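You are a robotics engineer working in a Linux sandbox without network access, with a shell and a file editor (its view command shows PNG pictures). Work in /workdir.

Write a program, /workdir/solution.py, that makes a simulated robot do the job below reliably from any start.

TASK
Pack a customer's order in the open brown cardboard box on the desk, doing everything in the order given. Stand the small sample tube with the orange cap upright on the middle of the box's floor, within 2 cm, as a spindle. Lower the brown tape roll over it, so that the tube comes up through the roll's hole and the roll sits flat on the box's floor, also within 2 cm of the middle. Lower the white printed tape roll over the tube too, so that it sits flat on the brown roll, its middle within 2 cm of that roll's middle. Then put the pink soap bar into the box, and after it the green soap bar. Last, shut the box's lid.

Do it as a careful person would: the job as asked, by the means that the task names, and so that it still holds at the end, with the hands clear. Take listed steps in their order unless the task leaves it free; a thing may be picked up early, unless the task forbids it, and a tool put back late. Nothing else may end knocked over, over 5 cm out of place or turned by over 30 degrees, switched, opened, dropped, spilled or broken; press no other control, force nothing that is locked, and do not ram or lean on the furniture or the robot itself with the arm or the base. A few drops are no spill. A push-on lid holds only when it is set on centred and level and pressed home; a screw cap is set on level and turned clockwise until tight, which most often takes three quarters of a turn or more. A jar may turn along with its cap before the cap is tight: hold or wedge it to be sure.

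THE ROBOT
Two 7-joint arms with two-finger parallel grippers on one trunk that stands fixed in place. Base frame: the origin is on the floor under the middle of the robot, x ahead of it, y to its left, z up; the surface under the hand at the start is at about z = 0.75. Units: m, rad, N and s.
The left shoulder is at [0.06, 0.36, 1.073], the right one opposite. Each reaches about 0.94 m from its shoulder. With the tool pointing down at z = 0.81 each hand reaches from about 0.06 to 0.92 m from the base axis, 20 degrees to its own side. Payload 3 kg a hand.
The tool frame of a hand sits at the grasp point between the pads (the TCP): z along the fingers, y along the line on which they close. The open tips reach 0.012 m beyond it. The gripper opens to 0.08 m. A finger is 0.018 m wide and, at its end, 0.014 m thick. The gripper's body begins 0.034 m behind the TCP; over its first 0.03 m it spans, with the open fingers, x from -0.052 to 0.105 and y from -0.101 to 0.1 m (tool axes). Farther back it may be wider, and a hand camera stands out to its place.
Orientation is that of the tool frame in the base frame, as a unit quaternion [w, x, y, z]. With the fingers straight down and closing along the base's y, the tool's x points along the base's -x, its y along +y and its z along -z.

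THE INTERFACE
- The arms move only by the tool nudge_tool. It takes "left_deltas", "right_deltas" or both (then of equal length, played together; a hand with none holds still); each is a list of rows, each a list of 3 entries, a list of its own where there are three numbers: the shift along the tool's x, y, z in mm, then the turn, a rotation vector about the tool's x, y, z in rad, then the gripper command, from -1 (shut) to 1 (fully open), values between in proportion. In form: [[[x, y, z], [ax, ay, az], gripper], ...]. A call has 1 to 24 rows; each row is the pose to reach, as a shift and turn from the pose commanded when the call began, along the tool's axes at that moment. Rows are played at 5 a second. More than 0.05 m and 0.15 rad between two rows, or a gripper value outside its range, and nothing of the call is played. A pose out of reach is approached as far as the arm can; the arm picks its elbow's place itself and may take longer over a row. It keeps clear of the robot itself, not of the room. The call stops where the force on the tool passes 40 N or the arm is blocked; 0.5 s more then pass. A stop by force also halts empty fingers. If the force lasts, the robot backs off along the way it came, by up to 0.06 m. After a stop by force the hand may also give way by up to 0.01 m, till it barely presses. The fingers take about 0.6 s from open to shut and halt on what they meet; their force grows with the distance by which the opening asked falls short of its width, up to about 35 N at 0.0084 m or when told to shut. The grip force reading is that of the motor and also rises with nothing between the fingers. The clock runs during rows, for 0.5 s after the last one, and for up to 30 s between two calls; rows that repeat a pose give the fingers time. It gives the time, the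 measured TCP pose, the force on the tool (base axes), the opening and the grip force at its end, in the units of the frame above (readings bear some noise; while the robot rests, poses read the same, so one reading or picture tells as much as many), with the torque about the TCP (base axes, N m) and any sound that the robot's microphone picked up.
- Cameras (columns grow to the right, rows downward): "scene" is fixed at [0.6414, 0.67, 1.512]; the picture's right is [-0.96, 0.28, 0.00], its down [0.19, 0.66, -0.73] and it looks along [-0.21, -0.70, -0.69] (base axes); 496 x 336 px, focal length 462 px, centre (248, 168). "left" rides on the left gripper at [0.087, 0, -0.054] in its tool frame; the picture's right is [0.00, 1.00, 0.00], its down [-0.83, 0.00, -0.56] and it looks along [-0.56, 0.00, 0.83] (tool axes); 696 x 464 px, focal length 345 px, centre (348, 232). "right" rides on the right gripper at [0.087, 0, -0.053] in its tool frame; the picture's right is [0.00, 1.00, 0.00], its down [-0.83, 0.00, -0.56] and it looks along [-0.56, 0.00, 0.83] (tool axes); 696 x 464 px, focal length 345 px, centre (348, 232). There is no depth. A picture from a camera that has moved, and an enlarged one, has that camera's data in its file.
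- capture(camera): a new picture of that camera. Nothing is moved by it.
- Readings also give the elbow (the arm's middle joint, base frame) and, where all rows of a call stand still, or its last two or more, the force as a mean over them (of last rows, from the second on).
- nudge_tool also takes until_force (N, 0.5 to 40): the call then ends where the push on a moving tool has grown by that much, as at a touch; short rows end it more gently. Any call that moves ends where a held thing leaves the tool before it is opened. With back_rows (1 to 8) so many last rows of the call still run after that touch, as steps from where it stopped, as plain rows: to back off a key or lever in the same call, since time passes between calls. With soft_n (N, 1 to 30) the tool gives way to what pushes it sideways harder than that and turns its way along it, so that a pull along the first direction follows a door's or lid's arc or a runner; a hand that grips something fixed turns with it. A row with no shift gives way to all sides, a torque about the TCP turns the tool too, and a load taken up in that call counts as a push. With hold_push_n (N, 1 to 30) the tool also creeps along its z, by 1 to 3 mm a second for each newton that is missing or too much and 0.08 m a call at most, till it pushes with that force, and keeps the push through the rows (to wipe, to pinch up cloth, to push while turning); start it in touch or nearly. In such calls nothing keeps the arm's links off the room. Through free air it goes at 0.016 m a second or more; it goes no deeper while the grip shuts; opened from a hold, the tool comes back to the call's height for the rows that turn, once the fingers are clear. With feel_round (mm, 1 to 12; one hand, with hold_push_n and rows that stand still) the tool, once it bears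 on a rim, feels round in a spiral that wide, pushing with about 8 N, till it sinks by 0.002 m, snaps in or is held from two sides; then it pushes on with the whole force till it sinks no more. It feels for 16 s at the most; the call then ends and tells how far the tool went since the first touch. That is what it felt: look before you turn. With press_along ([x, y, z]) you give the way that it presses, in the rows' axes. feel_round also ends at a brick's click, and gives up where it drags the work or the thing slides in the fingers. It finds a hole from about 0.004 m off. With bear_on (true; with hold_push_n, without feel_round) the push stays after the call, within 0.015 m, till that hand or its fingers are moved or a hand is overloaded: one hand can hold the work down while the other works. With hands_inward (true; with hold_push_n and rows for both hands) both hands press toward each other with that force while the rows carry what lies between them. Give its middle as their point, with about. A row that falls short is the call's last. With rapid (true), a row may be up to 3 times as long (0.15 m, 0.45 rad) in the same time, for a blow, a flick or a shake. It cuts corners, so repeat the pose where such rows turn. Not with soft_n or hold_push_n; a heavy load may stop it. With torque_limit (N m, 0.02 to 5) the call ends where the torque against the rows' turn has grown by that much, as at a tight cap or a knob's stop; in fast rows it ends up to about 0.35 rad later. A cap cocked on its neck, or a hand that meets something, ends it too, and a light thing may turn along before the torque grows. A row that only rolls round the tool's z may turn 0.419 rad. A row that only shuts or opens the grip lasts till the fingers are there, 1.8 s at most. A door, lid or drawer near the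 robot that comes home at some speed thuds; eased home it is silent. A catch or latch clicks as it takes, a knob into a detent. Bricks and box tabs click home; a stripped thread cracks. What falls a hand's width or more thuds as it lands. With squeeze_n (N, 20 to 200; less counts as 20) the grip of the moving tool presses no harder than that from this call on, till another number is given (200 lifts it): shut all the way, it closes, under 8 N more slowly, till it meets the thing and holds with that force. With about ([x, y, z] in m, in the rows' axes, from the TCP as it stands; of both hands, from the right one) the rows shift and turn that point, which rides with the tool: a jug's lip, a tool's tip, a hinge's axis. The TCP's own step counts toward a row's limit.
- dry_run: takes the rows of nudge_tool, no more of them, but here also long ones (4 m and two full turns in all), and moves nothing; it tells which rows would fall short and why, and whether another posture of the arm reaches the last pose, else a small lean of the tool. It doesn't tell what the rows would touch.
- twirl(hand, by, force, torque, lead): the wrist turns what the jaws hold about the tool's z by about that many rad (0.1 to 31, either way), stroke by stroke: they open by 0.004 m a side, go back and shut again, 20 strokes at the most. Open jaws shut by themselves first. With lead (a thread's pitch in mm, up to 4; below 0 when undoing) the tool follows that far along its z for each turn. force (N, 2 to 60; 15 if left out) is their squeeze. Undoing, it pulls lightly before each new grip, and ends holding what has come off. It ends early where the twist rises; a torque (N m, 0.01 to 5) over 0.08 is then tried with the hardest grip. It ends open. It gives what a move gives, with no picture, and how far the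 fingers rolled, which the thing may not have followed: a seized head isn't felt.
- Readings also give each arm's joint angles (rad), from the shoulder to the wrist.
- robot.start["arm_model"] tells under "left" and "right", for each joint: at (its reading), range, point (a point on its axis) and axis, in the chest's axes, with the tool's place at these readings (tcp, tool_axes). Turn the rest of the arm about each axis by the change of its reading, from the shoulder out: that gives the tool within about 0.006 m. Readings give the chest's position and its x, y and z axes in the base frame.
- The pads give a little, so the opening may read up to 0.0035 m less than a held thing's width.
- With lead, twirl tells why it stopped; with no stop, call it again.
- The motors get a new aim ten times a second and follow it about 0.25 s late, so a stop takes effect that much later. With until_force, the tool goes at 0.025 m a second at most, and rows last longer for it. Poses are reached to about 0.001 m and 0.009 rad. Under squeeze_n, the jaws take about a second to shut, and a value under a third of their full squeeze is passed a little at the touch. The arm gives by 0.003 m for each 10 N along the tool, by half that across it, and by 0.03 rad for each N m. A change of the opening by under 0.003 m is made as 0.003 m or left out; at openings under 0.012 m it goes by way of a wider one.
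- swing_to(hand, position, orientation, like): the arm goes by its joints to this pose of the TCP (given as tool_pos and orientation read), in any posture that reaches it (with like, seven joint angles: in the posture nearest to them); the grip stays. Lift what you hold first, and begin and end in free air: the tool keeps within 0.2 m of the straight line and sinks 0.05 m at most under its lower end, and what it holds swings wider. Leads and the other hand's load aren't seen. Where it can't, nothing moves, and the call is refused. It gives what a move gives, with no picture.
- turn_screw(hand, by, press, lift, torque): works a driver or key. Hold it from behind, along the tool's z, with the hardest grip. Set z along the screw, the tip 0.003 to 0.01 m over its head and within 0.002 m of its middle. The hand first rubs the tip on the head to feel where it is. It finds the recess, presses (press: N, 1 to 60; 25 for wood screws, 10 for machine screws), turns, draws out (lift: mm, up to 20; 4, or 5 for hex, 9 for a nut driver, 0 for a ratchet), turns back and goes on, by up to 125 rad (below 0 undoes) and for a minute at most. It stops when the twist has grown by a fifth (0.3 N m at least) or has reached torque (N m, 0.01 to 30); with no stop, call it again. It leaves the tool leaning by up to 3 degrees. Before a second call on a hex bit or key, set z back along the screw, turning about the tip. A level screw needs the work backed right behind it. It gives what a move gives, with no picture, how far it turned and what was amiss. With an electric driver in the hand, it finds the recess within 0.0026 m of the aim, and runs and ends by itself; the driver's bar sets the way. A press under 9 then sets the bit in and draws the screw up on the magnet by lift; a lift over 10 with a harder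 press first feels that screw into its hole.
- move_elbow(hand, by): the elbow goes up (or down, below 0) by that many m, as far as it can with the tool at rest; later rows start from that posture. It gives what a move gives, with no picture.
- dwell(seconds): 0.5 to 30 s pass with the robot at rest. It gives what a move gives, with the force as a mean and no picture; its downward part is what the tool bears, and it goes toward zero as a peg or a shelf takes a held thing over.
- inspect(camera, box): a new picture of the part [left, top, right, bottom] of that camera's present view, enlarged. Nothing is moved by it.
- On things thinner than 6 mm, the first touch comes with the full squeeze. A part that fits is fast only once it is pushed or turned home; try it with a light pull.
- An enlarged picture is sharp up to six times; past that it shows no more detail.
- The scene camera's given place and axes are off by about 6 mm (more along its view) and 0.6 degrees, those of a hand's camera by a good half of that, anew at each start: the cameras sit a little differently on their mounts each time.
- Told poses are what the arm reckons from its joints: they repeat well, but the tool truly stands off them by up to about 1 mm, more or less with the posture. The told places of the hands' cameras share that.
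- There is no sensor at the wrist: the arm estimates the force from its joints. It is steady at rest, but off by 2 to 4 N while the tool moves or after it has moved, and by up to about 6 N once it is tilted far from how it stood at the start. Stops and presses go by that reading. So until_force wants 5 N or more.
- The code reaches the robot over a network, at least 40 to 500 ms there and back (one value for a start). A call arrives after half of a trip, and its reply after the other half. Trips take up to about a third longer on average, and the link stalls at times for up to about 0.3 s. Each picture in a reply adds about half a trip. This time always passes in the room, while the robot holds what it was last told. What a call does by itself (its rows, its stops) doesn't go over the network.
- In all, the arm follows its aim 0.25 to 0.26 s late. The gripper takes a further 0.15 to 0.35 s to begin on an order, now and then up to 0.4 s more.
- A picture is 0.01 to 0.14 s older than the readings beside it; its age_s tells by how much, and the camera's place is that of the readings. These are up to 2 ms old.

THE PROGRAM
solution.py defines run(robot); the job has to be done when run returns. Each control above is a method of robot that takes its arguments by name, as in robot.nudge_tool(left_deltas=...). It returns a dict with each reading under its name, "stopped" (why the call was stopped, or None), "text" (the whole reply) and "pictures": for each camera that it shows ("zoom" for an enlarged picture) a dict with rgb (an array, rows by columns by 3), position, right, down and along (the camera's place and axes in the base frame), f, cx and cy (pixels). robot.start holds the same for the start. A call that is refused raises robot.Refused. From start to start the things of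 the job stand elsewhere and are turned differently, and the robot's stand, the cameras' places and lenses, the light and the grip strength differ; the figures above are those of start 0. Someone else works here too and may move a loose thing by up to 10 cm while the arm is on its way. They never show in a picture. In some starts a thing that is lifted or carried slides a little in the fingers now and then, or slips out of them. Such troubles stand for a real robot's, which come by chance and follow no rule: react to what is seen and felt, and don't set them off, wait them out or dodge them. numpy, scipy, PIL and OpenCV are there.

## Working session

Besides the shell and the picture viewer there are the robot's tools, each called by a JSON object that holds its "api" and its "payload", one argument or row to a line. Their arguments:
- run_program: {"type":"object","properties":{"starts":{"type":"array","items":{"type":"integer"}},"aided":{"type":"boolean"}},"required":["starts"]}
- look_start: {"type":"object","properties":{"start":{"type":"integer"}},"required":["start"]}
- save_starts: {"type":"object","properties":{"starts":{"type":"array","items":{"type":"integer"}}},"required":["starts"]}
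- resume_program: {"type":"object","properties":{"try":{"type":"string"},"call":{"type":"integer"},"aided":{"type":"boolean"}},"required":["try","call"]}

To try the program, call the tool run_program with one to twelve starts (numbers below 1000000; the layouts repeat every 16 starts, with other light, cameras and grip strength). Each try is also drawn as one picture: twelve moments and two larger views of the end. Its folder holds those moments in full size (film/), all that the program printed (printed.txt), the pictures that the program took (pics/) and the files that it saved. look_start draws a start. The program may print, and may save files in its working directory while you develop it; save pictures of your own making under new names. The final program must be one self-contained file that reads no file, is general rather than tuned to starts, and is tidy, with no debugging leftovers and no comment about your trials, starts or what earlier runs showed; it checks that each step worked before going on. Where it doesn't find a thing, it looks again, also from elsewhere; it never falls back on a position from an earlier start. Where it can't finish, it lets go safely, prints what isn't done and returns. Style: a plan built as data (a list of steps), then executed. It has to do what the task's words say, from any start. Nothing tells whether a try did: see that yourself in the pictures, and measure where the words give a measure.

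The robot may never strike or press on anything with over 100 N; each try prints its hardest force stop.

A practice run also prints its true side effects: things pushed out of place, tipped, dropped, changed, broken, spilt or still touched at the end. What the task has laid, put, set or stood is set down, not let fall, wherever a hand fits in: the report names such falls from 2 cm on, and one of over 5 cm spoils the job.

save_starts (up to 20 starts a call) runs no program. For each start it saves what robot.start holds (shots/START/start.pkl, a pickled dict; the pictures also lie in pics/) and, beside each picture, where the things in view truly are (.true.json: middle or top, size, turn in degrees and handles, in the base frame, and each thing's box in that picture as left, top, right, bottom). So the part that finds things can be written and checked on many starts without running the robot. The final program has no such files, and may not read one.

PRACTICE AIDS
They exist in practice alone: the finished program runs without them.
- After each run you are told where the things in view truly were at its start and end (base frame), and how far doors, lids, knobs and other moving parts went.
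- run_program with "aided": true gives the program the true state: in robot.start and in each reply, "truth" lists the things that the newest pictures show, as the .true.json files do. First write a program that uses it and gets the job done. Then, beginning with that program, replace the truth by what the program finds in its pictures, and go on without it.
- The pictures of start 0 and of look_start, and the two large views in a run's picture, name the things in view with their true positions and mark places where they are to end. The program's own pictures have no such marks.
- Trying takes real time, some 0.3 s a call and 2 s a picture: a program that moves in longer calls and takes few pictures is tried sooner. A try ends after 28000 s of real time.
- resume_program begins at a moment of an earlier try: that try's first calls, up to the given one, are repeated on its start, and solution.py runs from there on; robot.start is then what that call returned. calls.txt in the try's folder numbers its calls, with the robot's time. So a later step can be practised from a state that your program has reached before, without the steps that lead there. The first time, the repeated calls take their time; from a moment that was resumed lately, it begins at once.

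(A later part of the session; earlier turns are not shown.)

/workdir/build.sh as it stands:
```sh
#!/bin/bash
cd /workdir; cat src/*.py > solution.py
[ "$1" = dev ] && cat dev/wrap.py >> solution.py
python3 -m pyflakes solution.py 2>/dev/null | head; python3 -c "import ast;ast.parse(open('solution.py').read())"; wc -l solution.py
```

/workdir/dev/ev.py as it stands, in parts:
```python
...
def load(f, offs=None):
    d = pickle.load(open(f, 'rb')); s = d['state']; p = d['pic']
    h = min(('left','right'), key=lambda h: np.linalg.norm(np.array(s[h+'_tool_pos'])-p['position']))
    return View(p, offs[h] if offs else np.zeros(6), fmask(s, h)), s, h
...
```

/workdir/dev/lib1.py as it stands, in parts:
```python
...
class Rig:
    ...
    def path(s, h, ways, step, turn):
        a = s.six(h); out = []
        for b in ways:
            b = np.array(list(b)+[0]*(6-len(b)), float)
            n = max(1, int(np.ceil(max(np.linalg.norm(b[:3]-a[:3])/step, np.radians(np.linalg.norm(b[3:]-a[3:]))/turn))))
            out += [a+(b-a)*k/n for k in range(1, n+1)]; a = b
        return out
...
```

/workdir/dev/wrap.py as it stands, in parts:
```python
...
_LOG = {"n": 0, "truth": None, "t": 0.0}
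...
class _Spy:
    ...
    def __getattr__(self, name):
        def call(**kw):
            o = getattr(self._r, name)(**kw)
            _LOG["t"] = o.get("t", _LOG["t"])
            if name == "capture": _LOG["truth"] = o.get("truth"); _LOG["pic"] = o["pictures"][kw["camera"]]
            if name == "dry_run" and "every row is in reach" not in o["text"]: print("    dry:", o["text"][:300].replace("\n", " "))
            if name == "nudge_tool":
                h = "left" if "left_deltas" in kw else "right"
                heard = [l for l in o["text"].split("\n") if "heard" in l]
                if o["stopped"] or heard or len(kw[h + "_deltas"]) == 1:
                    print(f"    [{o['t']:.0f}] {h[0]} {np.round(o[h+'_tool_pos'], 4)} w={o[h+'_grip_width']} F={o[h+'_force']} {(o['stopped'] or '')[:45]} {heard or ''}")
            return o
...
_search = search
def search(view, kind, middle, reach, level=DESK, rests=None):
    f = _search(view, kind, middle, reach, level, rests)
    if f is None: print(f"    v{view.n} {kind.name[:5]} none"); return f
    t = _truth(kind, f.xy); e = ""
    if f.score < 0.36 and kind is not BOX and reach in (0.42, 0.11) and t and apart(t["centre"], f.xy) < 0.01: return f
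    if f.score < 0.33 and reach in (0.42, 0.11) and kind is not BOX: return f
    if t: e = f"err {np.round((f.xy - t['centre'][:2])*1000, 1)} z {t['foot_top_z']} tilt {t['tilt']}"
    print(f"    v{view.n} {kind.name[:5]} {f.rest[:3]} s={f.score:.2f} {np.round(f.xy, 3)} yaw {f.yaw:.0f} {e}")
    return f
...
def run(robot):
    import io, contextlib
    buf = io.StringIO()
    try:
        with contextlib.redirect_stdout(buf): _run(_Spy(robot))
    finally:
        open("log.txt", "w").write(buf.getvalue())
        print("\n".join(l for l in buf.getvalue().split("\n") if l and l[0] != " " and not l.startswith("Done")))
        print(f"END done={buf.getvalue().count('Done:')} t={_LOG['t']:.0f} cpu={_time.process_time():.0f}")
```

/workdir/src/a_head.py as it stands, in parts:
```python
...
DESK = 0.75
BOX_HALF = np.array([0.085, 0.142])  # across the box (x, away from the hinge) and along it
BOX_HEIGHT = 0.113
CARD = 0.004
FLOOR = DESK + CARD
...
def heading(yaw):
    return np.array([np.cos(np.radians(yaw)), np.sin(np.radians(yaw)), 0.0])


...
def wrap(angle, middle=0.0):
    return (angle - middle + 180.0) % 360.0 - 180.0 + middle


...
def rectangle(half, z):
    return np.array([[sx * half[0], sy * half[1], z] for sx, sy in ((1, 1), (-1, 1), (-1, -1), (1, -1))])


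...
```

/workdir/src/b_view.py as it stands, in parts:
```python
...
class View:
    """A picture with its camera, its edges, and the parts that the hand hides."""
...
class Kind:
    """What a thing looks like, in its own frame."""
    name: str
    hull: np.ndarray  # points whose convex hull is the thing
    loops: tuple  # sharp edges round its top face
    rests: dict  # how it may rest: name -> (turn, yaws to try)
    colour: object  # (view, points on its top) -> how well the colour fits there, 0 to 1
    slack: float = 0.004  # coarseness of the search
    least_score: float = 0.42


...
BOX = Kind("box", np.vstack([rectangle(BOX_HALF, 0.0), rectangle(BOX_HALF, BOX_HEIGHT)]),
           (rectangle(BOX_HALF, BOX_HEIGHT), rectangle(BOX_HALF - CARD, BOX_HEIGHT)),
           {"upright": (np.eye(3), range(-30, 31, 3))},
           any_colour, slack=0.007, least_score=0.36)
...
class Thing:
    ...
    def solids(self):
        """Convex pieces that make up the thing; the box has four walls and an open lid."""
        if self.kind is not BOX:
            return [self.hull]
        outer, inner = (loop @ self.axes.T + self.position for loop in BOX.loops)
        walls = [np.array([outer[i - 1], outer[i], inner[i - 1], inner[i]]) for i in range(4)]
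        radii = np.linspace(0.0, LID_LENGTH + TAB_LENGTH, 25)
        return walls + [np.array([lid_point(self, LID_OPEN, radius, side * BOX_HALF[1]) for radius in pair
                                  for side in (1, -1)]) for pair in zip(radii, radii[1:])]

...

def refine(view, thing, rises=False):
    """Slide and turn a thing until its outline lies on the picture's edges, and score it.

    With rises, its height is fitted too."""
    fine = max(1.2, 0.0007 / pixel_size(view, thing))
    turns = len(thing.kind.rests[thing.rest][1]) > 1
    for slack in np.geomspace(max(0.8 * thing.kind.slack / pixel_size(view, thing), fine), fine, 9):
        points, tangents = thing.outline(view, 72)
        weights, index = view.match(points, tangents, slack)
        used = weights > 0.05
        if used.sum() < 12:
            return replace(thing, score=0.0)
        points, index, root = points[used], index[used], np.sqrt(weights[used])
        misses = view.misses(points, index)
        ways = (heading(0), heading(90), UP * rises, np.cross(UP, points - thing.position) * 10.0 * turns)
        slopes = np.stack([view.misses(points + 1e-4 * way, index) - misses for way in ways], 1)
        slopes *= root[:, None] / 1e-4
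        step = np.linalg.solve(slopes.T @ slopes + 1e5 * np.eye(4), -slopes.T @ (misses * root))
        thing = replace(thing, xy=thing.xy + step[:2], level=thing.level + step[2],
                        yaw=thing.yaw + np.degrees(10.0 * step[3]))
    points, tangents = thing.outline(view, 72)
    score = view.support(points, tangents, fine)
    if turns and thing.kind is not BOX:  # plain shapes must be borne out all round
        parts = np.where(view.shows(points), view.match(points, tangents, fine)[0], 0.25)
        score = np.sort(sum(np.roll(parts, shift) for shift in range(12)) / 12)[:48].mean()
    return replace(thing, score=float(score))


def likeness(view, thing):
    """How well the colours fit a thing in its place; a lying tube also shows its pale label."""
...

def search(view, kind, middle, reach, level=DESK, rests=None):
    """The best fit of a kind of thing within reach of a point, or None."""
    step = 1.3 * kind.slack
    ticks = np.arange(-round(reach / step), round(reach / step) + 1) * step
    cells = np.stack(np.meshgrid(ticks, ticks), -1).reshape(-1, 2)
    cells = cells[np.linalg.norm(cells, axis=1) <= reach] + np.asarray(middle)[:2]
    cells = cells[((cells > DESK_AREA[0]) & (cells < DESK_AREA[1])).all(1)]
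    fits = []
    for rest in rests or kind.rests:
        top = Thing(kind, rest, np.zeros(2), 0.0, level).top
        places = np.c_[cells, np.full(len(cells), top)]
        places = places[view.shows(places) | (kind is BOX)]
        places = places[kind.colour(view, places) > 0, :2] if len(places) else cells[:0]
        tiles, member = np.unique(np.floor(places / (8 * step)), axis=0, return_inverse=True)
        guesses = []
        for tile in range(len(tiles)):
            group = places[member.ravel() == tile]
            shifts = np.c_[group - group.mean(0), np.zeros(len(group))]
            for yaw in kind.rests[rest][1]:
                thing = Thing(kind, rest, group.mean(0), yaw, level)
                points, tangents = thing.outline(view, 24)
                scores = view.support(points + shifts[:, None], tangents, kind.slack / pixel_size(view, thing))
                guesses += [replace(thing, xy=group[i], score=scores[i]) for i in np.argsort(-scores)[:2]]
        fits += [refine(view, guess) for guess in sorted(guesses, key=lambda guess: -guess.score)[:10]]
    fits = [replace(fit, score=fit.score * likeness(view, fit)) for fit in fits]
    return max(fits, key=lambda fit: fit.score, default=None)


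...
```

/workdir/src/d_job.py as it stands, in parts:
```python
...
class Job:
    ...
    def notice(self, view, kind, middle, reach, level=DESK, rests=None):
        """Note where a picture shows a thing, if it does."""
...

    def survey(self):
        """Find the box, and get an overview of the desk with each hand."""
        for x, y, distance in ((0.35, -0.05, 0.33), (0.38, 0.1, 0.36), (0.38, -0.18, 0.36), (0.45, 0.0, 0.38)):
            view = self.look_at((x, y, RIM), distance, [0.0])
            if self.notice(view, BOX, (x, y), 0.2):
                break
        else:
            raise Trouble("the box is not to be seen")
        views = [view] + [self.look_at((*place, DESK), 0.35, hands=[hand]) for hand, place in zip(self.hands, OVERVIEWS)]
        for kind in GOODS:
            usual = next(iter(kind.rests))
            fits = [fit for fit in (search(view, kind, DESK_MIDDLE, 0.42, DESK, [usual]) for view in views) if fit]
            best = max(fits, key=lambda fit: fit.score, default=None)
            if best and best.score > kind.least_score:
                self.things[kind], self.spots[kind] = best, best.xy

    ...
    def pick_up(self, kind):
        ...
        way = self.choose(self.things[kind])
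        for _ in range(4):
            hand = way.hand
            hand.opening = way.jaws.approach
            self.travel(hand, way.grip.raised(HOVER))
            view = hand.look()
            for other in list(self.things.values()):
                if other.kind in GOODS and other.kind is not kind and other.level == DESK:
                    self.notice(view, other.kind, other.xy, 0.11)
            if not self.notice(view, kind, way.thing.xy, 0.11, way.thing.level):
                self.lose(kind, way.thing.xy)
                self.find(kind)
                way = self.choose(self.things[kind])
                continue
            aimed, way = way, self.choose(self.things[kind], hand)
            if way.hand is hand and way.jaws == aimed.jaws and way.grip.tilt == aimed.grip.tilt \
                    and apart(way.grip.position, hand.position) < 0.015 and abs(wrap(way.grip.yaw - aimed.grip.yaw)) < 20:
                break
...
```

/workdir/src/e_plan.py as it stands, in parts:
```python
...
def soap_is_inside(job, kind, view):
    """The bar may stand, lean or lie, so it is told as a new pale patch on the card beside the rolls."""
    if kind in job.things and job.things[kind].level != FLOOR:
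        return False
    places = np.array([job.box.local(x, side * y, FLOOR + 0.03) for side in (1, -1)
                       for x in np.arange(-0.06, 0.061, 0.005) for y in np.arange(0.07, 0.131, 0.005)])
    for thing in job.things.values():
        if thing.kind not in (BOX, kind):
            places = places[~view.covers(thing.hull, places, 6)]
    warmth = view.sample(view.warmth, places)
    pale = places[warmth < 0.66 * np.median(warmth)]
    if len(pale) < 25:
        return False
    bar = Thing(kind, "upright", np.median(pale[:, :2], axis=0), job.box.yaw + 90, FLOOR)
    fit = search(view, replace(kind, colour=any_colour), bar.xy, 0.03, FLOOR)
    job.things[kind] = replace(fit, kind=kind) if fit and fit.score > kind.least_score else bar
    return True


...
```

```bash
cd /workdir && python3 - <<'EOF'
def sub(path, old, new):
    s = open(path).read()
    assert s.count(old) == 1, (path, old[:60], s.count(old))
    open(path, 'w').write(s.replace(old, new))
B='src/b_view.py'
sub(B,'(rectangle(BOX_HALF, BOX_HEIGHT), rectangle(BOX_HALF - CARD, BOX_HEIGHT)),','(rectangle(BOX_HALF, BOX_HEIGHT), rectangle(BOX_HALF - CARD, BOX_HEIGHT), rectangle(BOX_HALF - CARD, CARD)),')
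sub(B,'for loop in BOX.loops)','for loop in BOX.loops[:2])')
sub(B,'# sharp edges round its top face','# sharp edges that show from above')
EOF
cat > /tmp/t.py <<'EOF'
import sys; sys.path.insert(0,'/workdir/dev')
from ev import *
import re
rows=[]
for run in sorted(glob.glob('/workdir/runs/011_*'))+['/workdir/runs/009_start33']:
    log=open(run+('/log.txt' if '011' in run else '/printed.txt')).read()
    for n,s0,e0 in re.findall(r'v(\d+) box upr s=(\S+) .* err (\[.*?\])',log):
        d=pickle.load(open(f'{run}/v{int(n):03d}.pkl','rb'))
        t=[t for t in d['truth'] if t['name']=='toner box' and 'centre' in t][0]
        v=View(d['pic'],d['offset'],d['hidden'])
        b=search(v,BOX,np.array(t['centre'][:2])+[0.002,0.001],0.13)
        far=max((search(v,BOX,np.array(t['centre'][:2])+0.1*heading(a)[:2],0.06) or b).score for a in (0,90,270))
        print(run[-7:],n,'old',s0,e0,'new %.2f'%b.score,(b.xy-t['centre'][:2])*1000,'false %.2f'%far, round(d['pose'][2]),round(d['pose'][3]),d['pose'][4])
EOF
python3 /tmp/t.py
```

```text
start33 1 old 0.51 [-1.6  1.4] new 0.61 [0.4 1.7] false 0.40 0 27 0.0801
start33 5 old 0.62 [-1.4  1.1] new 0.62 [-1.3  1.1] false 0.42 2 15 0.029
start33 6 old 0.55 [-0.7  1.3] new 0.59 [0.1 1.3] false 0.38 3 27 0.0801
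start33 9 old 0.68 [-0.2  1.1] new 0.72 [-1.1  1. ] false 0.50 2 15 0.04
start33 10 old 0.57 [-0.7  1.4] new 0.60 [-0.1  1.3] false 0.42 2 27 0.0801
start33 13 old 0.69 [-0.1  1.2] new 0.73 [-1.1  1.1] false 0.54 2 15 0.0414
start33 14 old 0.55 [-0.8  1.4] new 0.55 [-0.2  1.4] false 0.35 2 27 0.0801
start33 17 old 0.68 [ 0.2 -0.3] new 0.57 [ 0.2 -0.1] false 0.39 -88 0 0.0517
start33 18 old 0.58 [-0.4  1.4] new 0.53 [0.  1.5] false 0.36 2 27 0.0801
start33 21 old 0.47 [  0.2 -37.5] new 0.48 [-1.1 -0.3] false 0.37 -88 0 0.0517
start33 22 old 0.63 [0.2 1.5] new 0.54 [0.3 1.6] false 0.36 2 27 0.0801
start33 24 old 0.25 [-1.4  3.1] new 0.24 [-110.3  -64.1] false 0.22 2 27 0.0801
start34 1 old 0.59 [0.  0.8] new 0.63 [1.2 0.8] false 0.41 0 27 0.08
start34 5 old 0.68 [-1.7  1.1] new 0.55 [-0.3  1.1] false 0.36 3 15 0.029
start34 6 old 0.61 [-1.3  1.2] new 0.65 [-0.1  1.2] false 0.44 3 27 0.08
start34 9 old 0.80 [-0.5  0.9] new 0.61 [0.4 1.2] false 0.46 2 15 0.0456
start34 10 old 0.63 [0.5 0.5] new 0.63 [1.3 0.6] false 0.41 2 27 0.0796
start34 13 old 0.64 [-0.8  1.2] new 0.65 [-0.1  1.2] false 0.49 2 15 0.044
start34 14 old 0.63 [-1.2  1.1] new 0.62 [-0.6  1.2] false 0.40 2 27 0.08
start34 17 old 0.66 [0.6 1.5] new 0.53 [0.8 1.6] false 0.34 -89 0 0.0516
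start34 18 old 0.68 [0.6 0.9] new 0.60 [1.1 1. ] false 0.38 2 27 0.0796
start34 21 old 0.56 [  1.8 -47.6] new 0.48 [  0.9 -25.5] false 0.40 -88 0 0.0516
start34 22 old 0.67 [0.8 0.7] new 0.58 [0.9 0.8] false 0.36 2 27 0.08
start34 24 old 0.26 [-0.1  2.5] new 0.26 [-108.7  -55.5] false 0.21 2 27 0.08
start35 1 old 0.50 [-0.1 -1.4] new 0.55 [ 0.2 -1.1] false 0.40 0 27 0.08
start35 5 old 0.69 [-0.1 -0.4] new 0.60 [-0.9 -0.4] false 0.41 0 15 0.0284
start35 6 old 0.65 [-0.4 -4.4] new 0.61 [-0.3 -0.6] false 0.43 0 27 0.08
start35 9 old 0.73 [-0.8 -0.6] new 0.75 [-1.  -0.5] false 0.52 0 15 0.0429
start35 10 old 0.68 [-0.3 -4.7] new 0.53 [-0.2 -4.6] false 0.36 0 27 0.08
start35 13 old 0.63 [-0.1 -4.4] new 0.54 [ 0.7 -0.5] false 0.50 0 15 0.0435
start35 14 old 0.71 [-0.  -4.6] new 0.58 [-0.  -0.8] false 0.39 0 27 0.08
start35 20 old 0.68 [-0.9  4.2] new 0.61 [-0.7  1. ] false 0.46 -90 0 0.0516
start35 21 old 0.65 [ 0.5 -4.6] new 0.54 [ 0.8 -0.7] false 0.34 0 27 0.08
start35 23 old 0.71 [-0.3 -4.6] new 0.58 [-0.3 -0.9] false 0.40 0 27 0.0798
start35 24 old 0.64 [-0.1 -0.7] new 0.56 [-0.1 -0.9] false 0.40 0 27 0.0798
start35 28 old 0.80 [1.3 0.6] new 0.68 [1.4 0.6] false 0.45 -270 0 0.0516
start35 29 old 0.68 [ 0.8 -4.4] new 0.56 [ 0.8 -0.6] false 0.36 0 27 0.08
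start35 31 old 0.28 [-0.6  1. ] new 0.24 [-112.5  -53.7] false 0.24 0 27 0.08
start36 1 old 0.64 [-1.9  0. ] new 0.67 [-1.5  0. ] false 0.40 0 27 0.0799
start36 5 old 0.65 [-1.2 -0. ] new 0.54 [-4.3 -0.1] false 0.35 3 15 0.0282
start36 6 old 0.70 [-1.1 -0.1] new 0.73 [-0.8 -0.1] false 0.49 3 27 0.0799
start36 9 old 0.65 [-0.9 -0.4] new 0.70 [-1.  -0.3] false 0.48 3 15 0.0456
start36 10 old 0.68 [-1.4  0.2] new 0.67 [-1.1  0.2] false 0.40 2 27 0.0799
start36 13 old 0.69 [-1.3 -0.1] new 0.56 [-4.3 -0.1] false 0.47 3 15 0.0456
start36 14 old 0.66 [-1.4  0.3] new 0.64 [-1.2  0.2] false 0.38 2 27 0.0799
start36 41 old 0.69 [-1.2 -0. ] new 0.67 [-1.3 -0. ] false 0.42 2 27 0.0799
start36 42 old 0.70 [-1.2  0.3] new 0.66 [-1.2  0.3] false 0.43 3 27 0.0799
start36 45 old 0.75 [-1.3  1.4] new 0.63 [-0.5  1.6] false 0.42 -87 0 0.0517
start36 46 old 0.64 [0.5 1. ] new 0.61 [0.8 1. ] false 0.38 3 27 0.0799
start36 50 old 0.56 [-0.4  1.2] new 0.55 [-0.4  1.1] false 0.40 -88 0 0.0513
start36 51 old 0.67 [1.1 0.6] new 0.63 [1.2 0.7] false 0.39 3 27 0.0799
start36 53 old 0.63 [0.8 0.4] new 0.59 [1.1 0.4] false 0.36 4 27 0.0799
start36 54 old 0.33 [0.5 1.7] new 0.28 [-108.9  -63. ] false 0.27 4 27 0.0799
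start33 1 old 0.48 [-1.9  1.1] new 0.62 [0.8 1.3] false 0.41 0 27 0.0801
start33 5 old 0.65 [-1.3  1. ] new 0.64 [-1.2  1. ] false 0.42 2 15 0.029
start33 6 old 0.56 [-0.9  1.5] new 0.61 [-0.1  1.5] false 0.41 2 27 0.0801
start33 9 old 0.69 [-0.3  1.3] new 0.73 [-1.2  1.2] false 0.52 2 15 0.0411
start33 10 old 0.57 [-0.8  1.6] new 0.60 [-0.3  1.5] false 0.39 1 27 0.0796
start33 13 old 0.69 [-0.1  1.2] new 0.72 [-0.1  1.1] false 0.53 1 15 0.0414
start33 14 old 0.57 [-0.8  1.5] new 0.57 [-0.2  1.6] false 0.37 2 27 0.0796
start33 17 old 0.65 [-1.1  0.6] new 0.54 [-1.6  0.6] false 0.39 -89 0 0.0517
start33 18 old 0.59 [0.1 1.1] new 0.54 [0.4 1.1] false 0.35 2 27 0.0801
start33 21 old 0.65 [0.4 0.9] new 0.60 [0.5 1.1] false 0.48 -268 0 0.0517
start33 22 old 0.59 [-0.5  1.6] new 0.57 [0.1 1.7] false 0.39 2 27 0.0799
start33 29 old 0.00 [-54.2  78.7] new 0.00 [-59.3 112. ] false 0.05 -178 0 0.0
start33 32 old 0.00 [-59.8 -53.9] new 0.03 [-52.5  92. ] false 0.03 -179 0 0.0
```

```bash
cd /workdir && python3 - <<'EOF'
def sub(path, old, new):
    s = open(path).read()
    assert s.count(old) == 1, (path, old[:60], s.count(old))
    open(path, 'w').write(s.replace(old, new))
B,D,E,W='src/b_view.py','src/d_job.py','src/e_plan.py','dev/wrap.py'
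sub(B,'def refine(view, thing, rises=False):','def refine(view, thing, rises=False, play=0.8):')
sub(B,'With rises, its height is fitted too."""','With rises, its height is fitted too. play scales how far off it may be at first."""')
sub(B,'max(0.8 * thing.kind.slack / pixel_size','max(play * thing.kind.slack / pixel_size')
sub(B,'''def search(view, kind, middle, reach, level=DESK, rests=None):
    """The best fit of a kind of thing within reach of a point, or None."""
''','''def search(view, kind, middle, reach, level=DESK, rests=None, by_colour=True):
    """The best fit of a kind of thing within reach of a point, or None."""
''')
sub(B,'''        places = places[kind.colour(view, places) > 0, :2] if len(places) else cells[:0]
''','''        if by_colour and len(places):
            places = places[kind.colour(view, places) > 0]
        places = places[:, :2]
''')
sub(B,'''    fits = [replace(fit, score=fit.score * likeness(view, fit)) for fit in fits]
''','''    if kind is BOX and fits:  # the rim's inner and outer edges are easily taken for each other
        best = max(fits, key=lambda fit: fit.score)
        fits += [refine(view, replace(best, xy=best.xy + CARD * heading(yaw)[:2]), play=0.2) for yaw in (0, 90, 180, 270)]
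    if by_colour:
        fits = [replace(fit, score=fit.score * likeness(view, fit)) for fit in fits]
''')
sub(E,'''    fit = search(view, replace(kind, colour=any_colour), bar.xy, 0.03, FLOOR)
    job.things[kind] = replace(fit, kind=kind) if fit and fit.score > kind.least_score else bar
''','''    fit = search(view, kind, bar.xy, 0.03, FLOOR, by_colour=False)
    job.things[kind] = fit if fit and fit.score > kind.least_score else bar
''')
sub(D,'''    def survey(self):''','''    def track(self, view, thing):
        """Note where a thing is now. At its last place its outline alone tells it, whatever the glare."""
        kept = search(view, thing.kind, thing.xy, 0.008, thing.level, [thing.rest], by_colour=False)
        found = self.notice(view, thing.kind, thing.xy, 0.11, thing.level)
        if kept and kept.score > (found.score if found else 0.34):
            found = self.things[thing.kind] = kept
        return found

    def survey(self):''')
sub(D,'''                    self.notice(view, other.kind, other.xy, 0.11)
            if not self.notice(view, kind, way.thing.xy, 0.11, way.thing.level):''','''                    self.track(view, other)
            if not self.track(view, way.thing):''')
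sub(W,'''def search(view, kind, middle, reach, level=DESK, rests=None):
    f = _search(view, kind, middle, reach, level, rests)
    if f is None: print(f"    v{view.n} {kind.name[:5]} none"); return f''','''def search(view, kind, middle, reach, level=DESK, rests=None, by_colour=True):
    f = _search(view, kind, middle, reach, level, rests, by_colour)
    if f is None: return f''')
sub(W,'''{kind.name[:5]} {f.rest[:3]} s=''','''{kind.name[:5]} {f.rest[:3]} r={reach:.3f} s=''')
sub(W,'''            if name == "nudge_tool":
''','''            if "left_elbow" in o: _LOG.setdefault("arm", []).append({k: o[k] for k in o if k == "t" or k.endswith(("elbow", "joint angles", "tool_pos", "orientation"))})
            if name in ("swing_to", "move_elbow"): print(f"    [{o['t']:.0f}] {name}", o[kw["hand"] + "_joint angles"], o[kw["hand"] + "_elbow"], o["stopped"])
            if name == "nudge_tool":
''')
sub(W,'''        open("log.txt", "w").write(buf.getvalue())
''','''        open("log.txt", "w").write(buf.getvalue()); _pk.dump(_LOG.get("arm"), open("arm.pkl", "wb"))
''')
EOF
./build.sh dev; python3 /tmp/t.py | awk '{print}' | grep -E "start3[56] (5|10|13) "
```

```text
1186 solution.py
start35 5 old 0.69 [-0.1 -0.4] new 0.60 [-0.9 -0.4] false 0.41 0 15 0.0284
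start35 10 old 0.68 [-0.3 -4.7] new 0.53 [-0.2 -4.6] false 0.37 0 27 0.08
start35 13 old 0.63 [-0.1 -4.4] new 0.59 [-0.3 -4.5] false 0.50 0 15 0.0435
start36 5 old 0.65 [-1.2 -0. ] new 0.61 [-1.1 -0. ] false 0.36 3 15 0.0282
start36 10 old 0.68 [-1.4  0.2] new 0.67 [-1.1  0.2] false 0.43 2 27 0.0799
start36 13 old 0.69 [-1.3 -0.1] new 0.71 [-1.2 -0. ] false 0.49 3 15 0.0456
```

{"api": "run_program", "payload": {
  "starts": [36,37,38,39,40,41,42,43],
  "aided": true
}}

```text
start 36: the program ran to its end; ended at 851 s after 334 calls; force stops 0; side effects: none; picture: runs/014_start36/film.png
truly, at the start (base frame, m): emulsion sample tube middle [0.559, 0.042, 0.788], turned 135.0 degrees; brown tape roll middle [0.535, -0.092, 0.774], turned 72.0 degrees; printed tape roll middle [0.533, 0.176, 0.774], turned -78.0 degrees; unstamped soap bar middle [0.731, 0.146, 0.762], turned 168.0 degrees; toner box middle [0.349, -0.142, 0.806], turned 93.0 degrees; unstamped soap bar middle [0.712, -0.11, 0.762], turned 73.0 degrees; toner box lid middle [0.218, -0.148, 0.94], turned to 120.0 degrees (shut 0.0, open 130.0)
truly, at the end (base frame, m): emulsion sample tube middle [0.357, -0.148, 0.791], turned 139.0 degrees; brown tape roll middle [0.358, -0.148, 0.778], turned 63.0 degrees; printed tape roll middle [0.358, -0.148, 0.826], turned -72.0 degrees; unstamped soap bar middle [0.365, -0.049, 0.792], turned 94.0 degrees; toner box middle [0.357, -0.147, 0.806], turned 96.0 degrees; unstamped soap bar middle [0.386, -0.243, 0.792], turned 94.0 degrees; toner box lid middle [0.214, -0.161, 0.931], turned to 130.0 degrees (shut 0.0, open 130.0); large white wrapping sheet middle [0.622, 0.455, 0.75], its own corners [[0.766, 0.07, 0.75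], [0.837, 0.806, 0.75], [0.478, 0.841, 0.751], [0.407, 0.104, 0.75]], 100% lying open
truly, parts that move: toner box lid turns from 0 (shut) to 130 (open) degrees: 120 at the start, 120 to 130 on the way, 130 at the end
Trouble with 'put the green soap bar into the box': the box has been moved.
Not done: shut the lid.
END done=5 t=851 cpu=128

start 37: the program ran to its end; ended at 523 s after 217 calls; force stops 0; side effects: none; picture: runs/014_start37/film.png
truly, at the start (base frame, m): emulsion sample tube middle [0.469, -0.086, 0.788], turned -175.0 degrees; brown tape roll middle [0.58, -0.032, 0.774], turned 126.0 degrees; printed tape roll middle [0.51, 0.329, 0.774], turned -153.0 degrees; unstamped soap bar middle [0.726, 0.083, 0.762], turned 121.0 degrees; toner box middle [0.336, -0.139, 0.806], turned 93.0 degrees; unstamped soap bar middle [0.733, -0.032, 0.762], turned 46.0 degrees; toner box lid middle [0.205, -0.146, 0.94], turned to 120.0 degrees (shut 0.0, open 130.0)
truly, at the end (base frame, m): toner box middle [0.336, -0.139, 0.806], turned 93.0 degrees; toner box lid middle [0.341, -0.138, 0.865], turned to -0.0 degrees (shut 0.0, open 130.0); large white wrapping sheet middle [0.622, 0.455, 0.75], its own corners [[0.766, 0.07, 0.75], [0.836, 0.806, 0.75], [0.478, 0.841, 0.751], [0.408, 0.104, 0.75]], 100% lying open
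truly, parts that move: toner box lid turns from 0 (shut) to 130 (open) degrees: 120 at the start, -0 to 120.1 on the way, -0 at the end
Trouble with 'stand the tube on the middle of the box's floor': the left hand was stopped: stopped in row 3 (left hand): the held thing left the tool; the commanded pose is now the measured one.
While putting it back, the tube slipped out of the fingers.
Trouble with 'put the green soap bar into the box': the green soap bar slipped out of the fingers.
END done=6 t=523 cpu=95

start 38: the program ran to its end; ended at 293 s after 130 calls; force stops 0; side effects: none; picture: runs/014_start38/film.png
truly, at the start (base frame, m): emulsion sample tube middle [0.447, -0.019, 0.788], turned -106.0 degrees; brown tape roll middle [0.565, -0.033, 0.774], turned 30.0 degrees; printed tape roll middle [0.544, 0.261, 0.774], turned -14.0 degrees; unstamped soap bar middle [0.705, 0.079, 0.762], turned -93.0 degrees; toner box middle [0.288, -0.098, 0.806], turned 92.0 degrees; unstamped soap bar middle [0.707, -0.083, 0.762], turned 6.0 degrees; toner box lid middle [0.157, -0.102, 0.94], turned to 120.0 degrees (shut 0.0, open 130.0)
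truly, at the end (base frame, m): emulsion sample tube middle [0.29, -0.097, 0.791], turned -105.0 degrees; brown tape roll middle [0.29, -0.097, 0.778], turned 30.0 degrees; printed tape roll middle [0.294, -0.096, 0.826], turned -23.0 degrees; unstamped soap bar middle [0.443, -0.015, 0.788], turned -5.0 degrees; toner box middle [0.288, -0.098, 0.806], turned 92.0 degrees; unstamped soap bar middle [0.707, -0.083, 0.762], turned 6.0 degrees; toner box lid middle [0.157, -0.102, 0.94], turned to 120.0 degrees (shut 0.0, open 130.0); large white wrapping sheet middle [0.622, 0.455, 0.75], its own corners [[0.766, 0.07, 0.75], [0.836, 0.806, 0.75], [0.478, 0.841, 0.751], [0.407, 0.104, 0.75]], 100% lying open
truly, parts that move: toner box lid turns from 0 (shut) to 130 (open) degrees: 120 at the start, 120 to 120 on the way, 120 at the end
Trouble with 'put the pink soap bar into the box': no hand can get at the pink soap bar.
Trouble with 'put the pink soap bar into the box': no hand can get at the pink soap bar.
Trouble with 'put the pink soap bar into the box': no hand can get at the pink soap bar.
Trouble with 'put the pink soap bar into the box': no hand can get at the pink soap bar.
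Trouble with 'put the pink soap bar into the box': no hand can get at the pink soap bar.
Trouble with 'put the pink soap bar into the box': no hand can get at the pink soap bar.
Not done: put the pink soap bar into the box.
Not done: put the green soap bar into the box.
Not done: shut the lid.
END done=3 t=293 cpu=92

start 39: the program ran to its end; ended at 447 s after 186 calls; force stops 0; side effects: none; picture: runs/014_start39/film.png
truly, at the start (base frame, m): emulsion sample tube middle [0.575, 0.075, 0.788], turned -162.0 degrees; brown tape roll middle [0.57, -0.034, 0.774], turned 15.0 degrees; printed tape roll middle [0.526, 0.305, 0.774], turned -89.0 degrees; unstamped soap bar middle [0.713, 0.086, 0.762], turned 110.0 degrees; toner box middle [0.317, -0.053, 0.806], turned 88.0 degrees; unstamped soap bar middle [0.741, -0.047, 0.762], turned 59.0 degrees; toner box lid middle [0.186, -0.049, 0.94], turned to 120.0 degrees (shut 0.0, open 130.0)
truly, at the end (base frame, m): toner box middle [0.317, -0.053, 0.806], turned 88.0 degrees; toner box lid middle [0.322, -0.053, 0.865], turned to -0.0 degrees (shut 0.0, open 130.0); large white wrapping sheet middle [0.622, 0.455, 0.75], its own corners [[0.766, 0.07, 0.75], [0.836, 0.806, 0.75], [0.478, 0.84, 0.751], [0.408, 0.104, 0.75]], 100% lying open
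truly, parts that move: toner box lid turns from 0 (shut) to 130 (open) degrees: 120 at the start, -0 to 120.1 on the way, -0 at the end

END done=6 t=447 cpu=74

start 40: the program ran to its end; ended at 424 s after 170 calls; force stops 0; side effects: none; picture: runs/014_start40/film.png
truly, at the start (base frame, m): emulsion sample tube middle [0.556, 0.038, 0.788], turned -133.0 degrees; brown tape roll middle [0.522, -0.078, 0.774], turned 51.0 degrees; printed tape roll middle [0.517, 0.299, 0.774], turned -66.0 degrees; unstamped soap bar middle [0.687, 0.123, 0.762], turned -78.0 degrees; toner box middle [0.288, -0.098, 0.806], turned 92.0 degrees; unstamped soap bar middle [0.677, -0.073, 0.762], turned -45.0 degrees; toner box lid middle [0.157, -0.102, 0.94], turned to 120.0 degrees (shut 0.0, open 130.0)
truly, at the end (base frame, m): toner box middle [0.288, -0.098, 0.806], turned 92.0 degrees; toner box lid middle [0.293, -0.098, 0.865], turned to -0.0 degrees (shut 0.0, open 130.0); large white wrapping sheet middle [0.622, 0.454, 0.75], its own corners [[0.766, 0.069, 0.75], [0.836, 0.806, 0.75], [0.478, 0.84, 0.751], [0.408, 0.103, 0.75]], 100% lying open
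truly, parts that move: toner box lid turns from 0 (shut) to 130 (open) degrees: 120 at the start, -0 to 120.1 on the way, -0 at the end; top desk pedestal drawer slides from 0 (shut) to 425 (open) mm: 0 at the start, 0 to 0 on the way, 0 at the end

END done=6 t=424 cpu=77

start 41: the program ran to its end; ended at 419 s after 187 calls; force stops 0; side effects: toner box was pushed out of place; picture: runs/014_start41/film.png
truly, at the start (base frame, m): emulsion sample tube middle [0.454, -0.057, 0.788], turned 136.0 degrees; toner box top [0.311, -0.102, 0.754], turned 87.0 degrees; brown tape roll middle [0.572, -0.04, 0.774], turned 7.0 degrees; printed tape roll middle [0.548, 0.325, 0.774], turned -7.0 degrees; unstamped soap bar middle [0.546, 0.145, 0.762], turned 160.0 degrees; toner box middle [0.311, -0.102, 0.806], turned 87.0 degrees; unstamped soap bar middle [0.729, -0.089, 0.762], turned 126.0 degrees; toner box lid middle [0.18, -0.095, 0.94], turned to 120.0 degrees (shut 0.0, open 130.0)
truly, at the end (base frame, m): emulsion sample tube middle [0.447, -0.122, 0.792], turned 135.0 degrees; brown tape roll middle [0.443, -0.125, 0.778], turned -25.0 degrees; printed tape roll middle [0.439, -0.121, 0.826], turned -7.0 degrees; unstamped soap bar middle [0.458, -0.026, 0.792], turned -154.0 degrees; toner box middle [0.445, -0.124, 0.807], turned 88.0 degrees; unstamped soap bar middle [0.73, -0.089, 0.762], turned 127.0 degrees; toner box lid middle [0.302, -0.119, 0.931], turned to 129.9 degrees (shut 0.0, open 130.0); large white wrapping sheet middle [0.622, 0.455, 0.75], its own corners [[0.766, 0.07, 0.75], [0.836, 0.806, 0.75], [0.478, 0.841, 0.751], [0.407, 0.104, 0.75]], 100% lying open
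truly, parts that move: toner box lid turns from 0 (shut) to 130 (open) degrees: 120 at the start, 120 to 130 on the way, 129.9 at the end
Trouble with 'put the green soap bar into the box': the right hand was stopped: stopped in row 2 (right hand): the arm was blocked; the commanded pose is now the measured one.
Trouble with 'put the green soap bar into the box': the right hand was stopped: stopped in row 5 (right hand): the arm was blocked (upper arm on something outside); the commanded pose is now the measured one.
Trouble with 'put the green soap bar into the box': the right hand was stopped: stopped in row 5 (right hand): the arm was blocked (upper arm on something outside); the commanded pose is now the measured one.
Trouble with 'put the green soap bar into the box': the right hand was stopped: stopped in row 5 (right hand): the arm was blocked (upper arm on something outside); the commanded pose is now the measured one.
Trouble with 'put the green soap bar into the box': the right hand was stopped: stopped in row 5 (right hand): the arm was blocked (upper arm on something outside); the commanded pose is now the measured one.
Trouble with 'put the green soap bar into the box': the right hand was stopped: stopped in row 5 (right hand): the arm was blocked (upper arm on something outside); the commanded pose is now the measured one.
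Not done: put the green soap bar into the box.
Not done: shut the lid.
END done=4 t=419 cpu=115

start 42: the program ran to its end; ended at 396 s after 158 calls; force stops 0; side effects: none; picture: runs/014_start42/film.png
truly, at the start (base frame, m): emulsion sample tube middle [0.549, 0.054, 0.788], turned 18.0 degrees; toner box top [0.288, -0.098, 0.754], turned 92.0 degrees; brown tape roll middle [0.579, -0.085, 0.774], turned 83.0 degrees; printed tape roll middle [0.523, 0.264, 0.774], turned -93.0 degrees; unstamped soap bar middle [0.661, 0.113, 0.762], turned -166.0 degrees; toner box middle [0.288, -0.098, 0.806], turned 92.0 degrees; unstamped soap bar middle [0.706, -0.026, 0.762], turned -140.0 degrees; toner box lid middle [0.157, -0.102, 0.94], turned to 120.0 degrees (shut 0.0, open 130.0)
truly, at the end (base frame, m): toner box middle [0.288, -0.098, 0.806], turned 92.0 degrees; toner box lid middle [0.293, -0.098, 0.865], turned to -0.0 degrees (shut 0.0, open 130.0); large white wrapping sheet middle [0.622, 0.455, 0.75], its own corners [[0.766, 0.069, 0.75], [0.837, 0.806, 0.75], [0.479, 0.84, 0.751], [0.408, 0.104, 0.75]], 100% lying open
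truly, parts that move: toner box lid turns from 0 (shut) to 130 (open) degrees: 120 at the start, -0 to 120.1 on the way, -0 at the end; top desk pedestal drawer slides from 0 (shut) to 425 (open) mm: 0 at the start, 0 to 0 on the way, 0 at the end; middle desk pedestal drawer slides from 0 (shut) to 425 (open) mm: 0 at the start, 0 to 0 on the way, 0 at the end

END done=6 t=396 cpu=71

start 43: the program ran to its end; ended at 435 s after 185 calls; force stops 0; side effects: none; picture: runs/014_start43/film.png
truly, at the start (base frame, m): emulsion sample tube middle [0.605, 0.055, 0.788], turned -41.0 degrees; toner box top [0.288, -0.098, 0.754], turned 92.0 degrees; brown tape roll middle [0.479, -0.029, 0.774], turned -78.0 degrees; printed tape roll middle [0.518, 0.288, 0.774], turned -8.0 degrees; unstamped soap bar middle [0.566, 0.175, 0.762], turned -11.0 degrees; toner box middle [0.288, -0.098, 0.806], turned 92.0 degrees; unstamped soap bar middle [0.677, -0.094, 0.762], turned -62.0 degrees; toner box lid middle [0.157, -0.102, 0.94], turned to 120.0 degrees (shut 0.0, open 130.0)
truly, at the end (base frame, m): toner box middle [0.288, -0.098, 0.806], turned 92.0 degrees; toner box lid middle [0.293, -0.098, 0.865], turned to -0.0 degrees (shut 0.0, open 130.0); large white wrapping sheet middle [0.622, 0.455, 0.75], its own corners [[0.766, 0.069, 0.75], [0.837, 0.806, 0.75], [0.478, 0.84, 0.751], [0.407, 0.104, 0.75]], 100% lying open
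truly, parts that move: toner box lid turns from 0 (shut) to 130 (open) degrees: 120 at the start, -0 to 120 on the way, -0 at the end
Trouble with 'put the green soap bar into the box': the green soap bar slipped out of the fingers.
Trouble with 'put the green soap bar into the box': no hand can get at the green soap bar.
Trouble with 'put the green soap bar into the box': no hand can get at the green soap bar.
END done=6 t=435 cpu=90
```

```bash
cd /workdir && cat > dev/armplot.py <<'EOF'
import sys,pickle,glob,numpy as np,cv2
runs=[r for p in sys.argv[1:] for r in sorted(glob.glob('/workdir/runs/'+p))]
rows=[]
for r in runs:
    A=pickle.load(open(r+'/arm.pkl','rb')); ims=[]
    for h in ('left','right'):
        im=np.full((150,700,3),255,np.uint8); t=np.array([a['t'] for a in A]); q=np.array([a[h+'_joint angles'] for a in A]); ez=np.array([a[h+'_elbow'][2] for a in A])
        X=(t/max(t[-1],450)*690).astype(int)
        cv2.line(im,(0,75),(700,75),(200,200,200))
        for j,c in ((0,(255,0,0)),(1,(0,160,0)),(2,(0,0,255)),(4,(200,0,200))):
            cv2.polylines(im,[np.c_[X,(75-q[:,j]*24).astype(int)].astype(np.int32)],False,c,1,cv2.LINE_AA)
        cv2.polylines(im,[np.c_[X,(75-(ez-1.073)*220).astype(int)].astype(np.int32)],False,(0,0,0),1,cv2.LINE_AA)
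        cv2.putText(im,f'{r[-7:]} {h} T={max(t[-1],450):.0f}',(5,145),0,0.45,(0,0,0)); cv2.rectangle(im,(0,0),(699,149),(0,0,0)); ims.append(im)
    rows.append(np.hstack(ims))
cv2.imwrite('/tmp/z.png',np.vstack(rows))
EOF
python3 dev/armplot.py '014_*'; sed -n '/way pink/,$p' runs/014_start41/log.txt | cut -c1-220 | head -50
```

```text
  [166] way pink  right grip [0.521 0.154 0.768] 160/42 -> [ 0.454 -0.055  0.814] -180/-48 cpu 0.4
    v15 pink  lyi r=0.008 s=0.62 [0.546 0.145] yaw 160 err [ 0.4 -0. ] z [0.75, 0.774] tilt 0
    v15 pink  lyi r=0.110 s=0.62 [0.546 0.145] yaw 160 err [ 0.4 -0. ] z [0.75, 0.774] tilt 0
  [172] way pink  right grip [0.522 0.154 0.768] 160/42 -> [ 0.454 -0.055  0.814] -180/-48 cpu 0.3
    [180] r [0.5214 0.1535 0.7674] w=0.0521 F=[1.7, 0.7, 1.1]  
    [181] r [0.5215 0.1538 0.7677] w=0.0521 F=[1.1, 0.5, 1.5]  
    [190] r [ 0.4542 -0.0552  0.8146] w=0.0521 F=[0.0, -0.6, 1.8] stopped in row 6 (right hand): the force on t 
    [191] r [ 0.4542 -0.0552  0.8146] w=0.0632 F=[-0.1, -0.7, 1.3]  
  [200] way pink  left grip [ 0.454 -0.055  0.823] 0/0 -> [ 0.334 -0.004  0.827] -93/0 cpu 0.1
    v16 green lyi r=0.008 s=0.41 [ 0.726 -0.088] yaw 132 err [-3.1  1.4] z [0.75, 0.774] tilt 0
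    v16 green lyi r=0.110 s=0.41 [ 0.726 -0.088] yaw 132 err [-3.1  1.4] z [0.75, 0.774] tilt 0
    v16 pink  upr r=0.008 s=0.66 [ 0.449 -0.054] yaw -1 err [-0.1  0.8] z [0.75, 0.826] tilt 90
    v16 pink  upr r=0.110 s=0.56 [ 0.449 -0.054] yaw -1 err [-0.1  0.8] z [0.75, 0.826] tilt 90
  [204] way pink  left grip [ 0.449 -0.054  0.823] -1/0 -> [ 0.334 -0.004  0.827] -93/0 cpu 0.0
    [213] l [ 0.4487 -0.0543  0.8228] w=0.0521 F=[0.7, -0.7, 1.8]  
    [214] l [ 0.4487 -0.054   0.8229] w=0.0521 F=[0.4, -0.6, 1.4]  
    v17 box upr r=0.110 s=0.55 [ 0.312 -0.101] yaw -3 err [0.8 1.4] z [0.75, 0.863] tilt 0
    [231] l [ 0.334  -0.0033  0.8302] w=0.0632 F=[-0.7, 0.1, 1.7]  
    v18 box upr r=0.130 s=0.56 [ 0.311 -0.101] yaw -3 err [0.3 0.8] z [0.75, 0.863] tilt 0
    v18 pink  upr r=0.030 s=0.42 [ 0.334 -0.003] yaw 90 err [-0.   1.6] z [0.754, 0.83] tilt 90
Done: put the pink soap bar into the box.
  [239] way green right grip [ 0.708 -0.068  0.768] 132/42 -> [ 0.454 -0.055  0.814] -180/-48 cpu 0.3
    v19 green lyi r=0.008 s=0.62 [ 0.73  -0.089] yaw 126 err [0.7 0.4] z [0.75, 0.774] tilt 0
    v19 green lyi r=0.110 s=0.62 [ 0.73  -0.089] yaw 126 err [0.7 0.4] z [0.75, 0.774] tilt 0
  [248] way green right grip [ 0.714 -0.068  0.768] 126/42 -> [ 0.454 -0.055  0.814] -180/-48 cpu 0.2
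    [251] r [ 0.7138 -0.0654  0.8417] w=0.08 F=[0.5, -0.4, 1.9] stopped in row 2 (right hand): the arm was bl 
Trouble with 'put the green soap bar into the box': the right hand was stopped: stopped in row 2 (right hand): the arm was blocked; the commanded pose is now the measured one.
    v20 box upr r=0.130 s=0.60 [ 0.38  -0.107] yaw -2 err [0.4 1.2] z [0.75, 0.863] tilt 0
    v21 box upr r=0.130 s=0.64 [ 0.38  -0.107] yaw -2 err [-0.3  1.4] z [0.75, 0.863] tilt 0
    v22 box upr r=0.130 s=0.62 [ 0.38  -0.107] yaw -2 err [-0.1  1.4] z [0.75, 0.863] tilt 0
    v23 green lyi r=0.250 s=0.74 [ 0.729 -0.089] yaw 126 err [ 0.5 -0.2] z [0.75, 0.774] tilt 0
  [280] way green right grip [ 0.714 -0.068  0.768] 126/42 -> [0.545 0.145 0.814] 120/-48 cpu 0.2
    v24 green lyi r=0.008 s=0.63 [ 0.73  -0.089] yaw 126 err [ 0.6 -0.1] z [0.75, 0.774] tilt 0
    v24 green lyi r=0.110 s=0.63 [ 0.73  -0.089] yaw 126 err [ 0.6 -0.1] z [0.75, 0.774] tilt 0
  [284] way green right grip [ 0.714 -0.068  0.768] 126/42 -> [0.545 0.145 0.814] 120/-48 cpu 0.2
    [289] r [ 0.7146 -0.0628  0.8032] w=0.08 F=[1.0, 0.1, 0.6] stopped in row 5 (right hand): the arm was bl 
Trouble with 'put the green soap bar into the box': the right hand was stopped: stopped in row 5 (right hand): the arm was blocked (upper arm on something outside); the commanded pose is now the measured one.
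    v25 box upr r=0.130 s=0.60 [ 0.438 -0.115] yaw -1 err [-0.1  1.2] z [0.75, 0.863] tilt 0
    v26 box upr r=0.130 s=0.65 [ 0.439 -0.115] yaw -1 err [0.5 1.1] z [0.75, 0.863] tilt 0
    v27 box upr r=0.130 s=0.63 [ 0.438 -0.115] yaw -1 err [-0.   1.4] z [0.75, 0.863] tilt 0
    v28 green lyi r=0.250 s=0.73 [ 0.73  -0.089] yaw 126 err [ 1.1 -0.3] z [0.75, 0.774] tilt 0
  [317] way green right grip [ 0.715 -0.068  0.768] 126/42 -> [0.545 0.145 0.814] -30/-48 cpu 0.3
    v29 green lyi r=0.008 s=0.67 [ 0.73  -0.089] yaw 126 err [0.7 0. ] z [0.75, 0.774] tilt 0
    v29 green lyi r=0.110 s=0.67 [ 0.73  -0.089] yaw 126 err [0.7 0. ] z [0.75, 0.774] tilt 0
  [322] way green right grip [ 0.715 -0.068  0.768] 126/42 -> [0.545 0.145 0.814] -30/-48 cpu 0.2
    [327] r [ 0.7163 -0.0637  0.8008] w=0.08 F=[0.3, 0.0, 1.5] stopped in row 5 (right hand): the arm was bl 
Trouble with 'put the green soap bar into the box': the right hand was stopped: stopped in row 5 (right hand): the arm was blocked (upper arm on something outside); the commanded pose is now the measured one.
    v30 box upr r=0.130 s=0.59 [ 0.44  -0.117] yaw -1 err [0.3 1. ] z [0.75, 0.863] tilt 0
    v31 box upr r=0.130 s=0.60 [ 0.441 -0.117] yaw -1 err [0.5 0.8] z [0.75, 0.863] tilt 0
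    [344] r [ 0.7158 -0.0812  0.9595] w=0.08 F=[1.3, -1.3, 0.8]  
```

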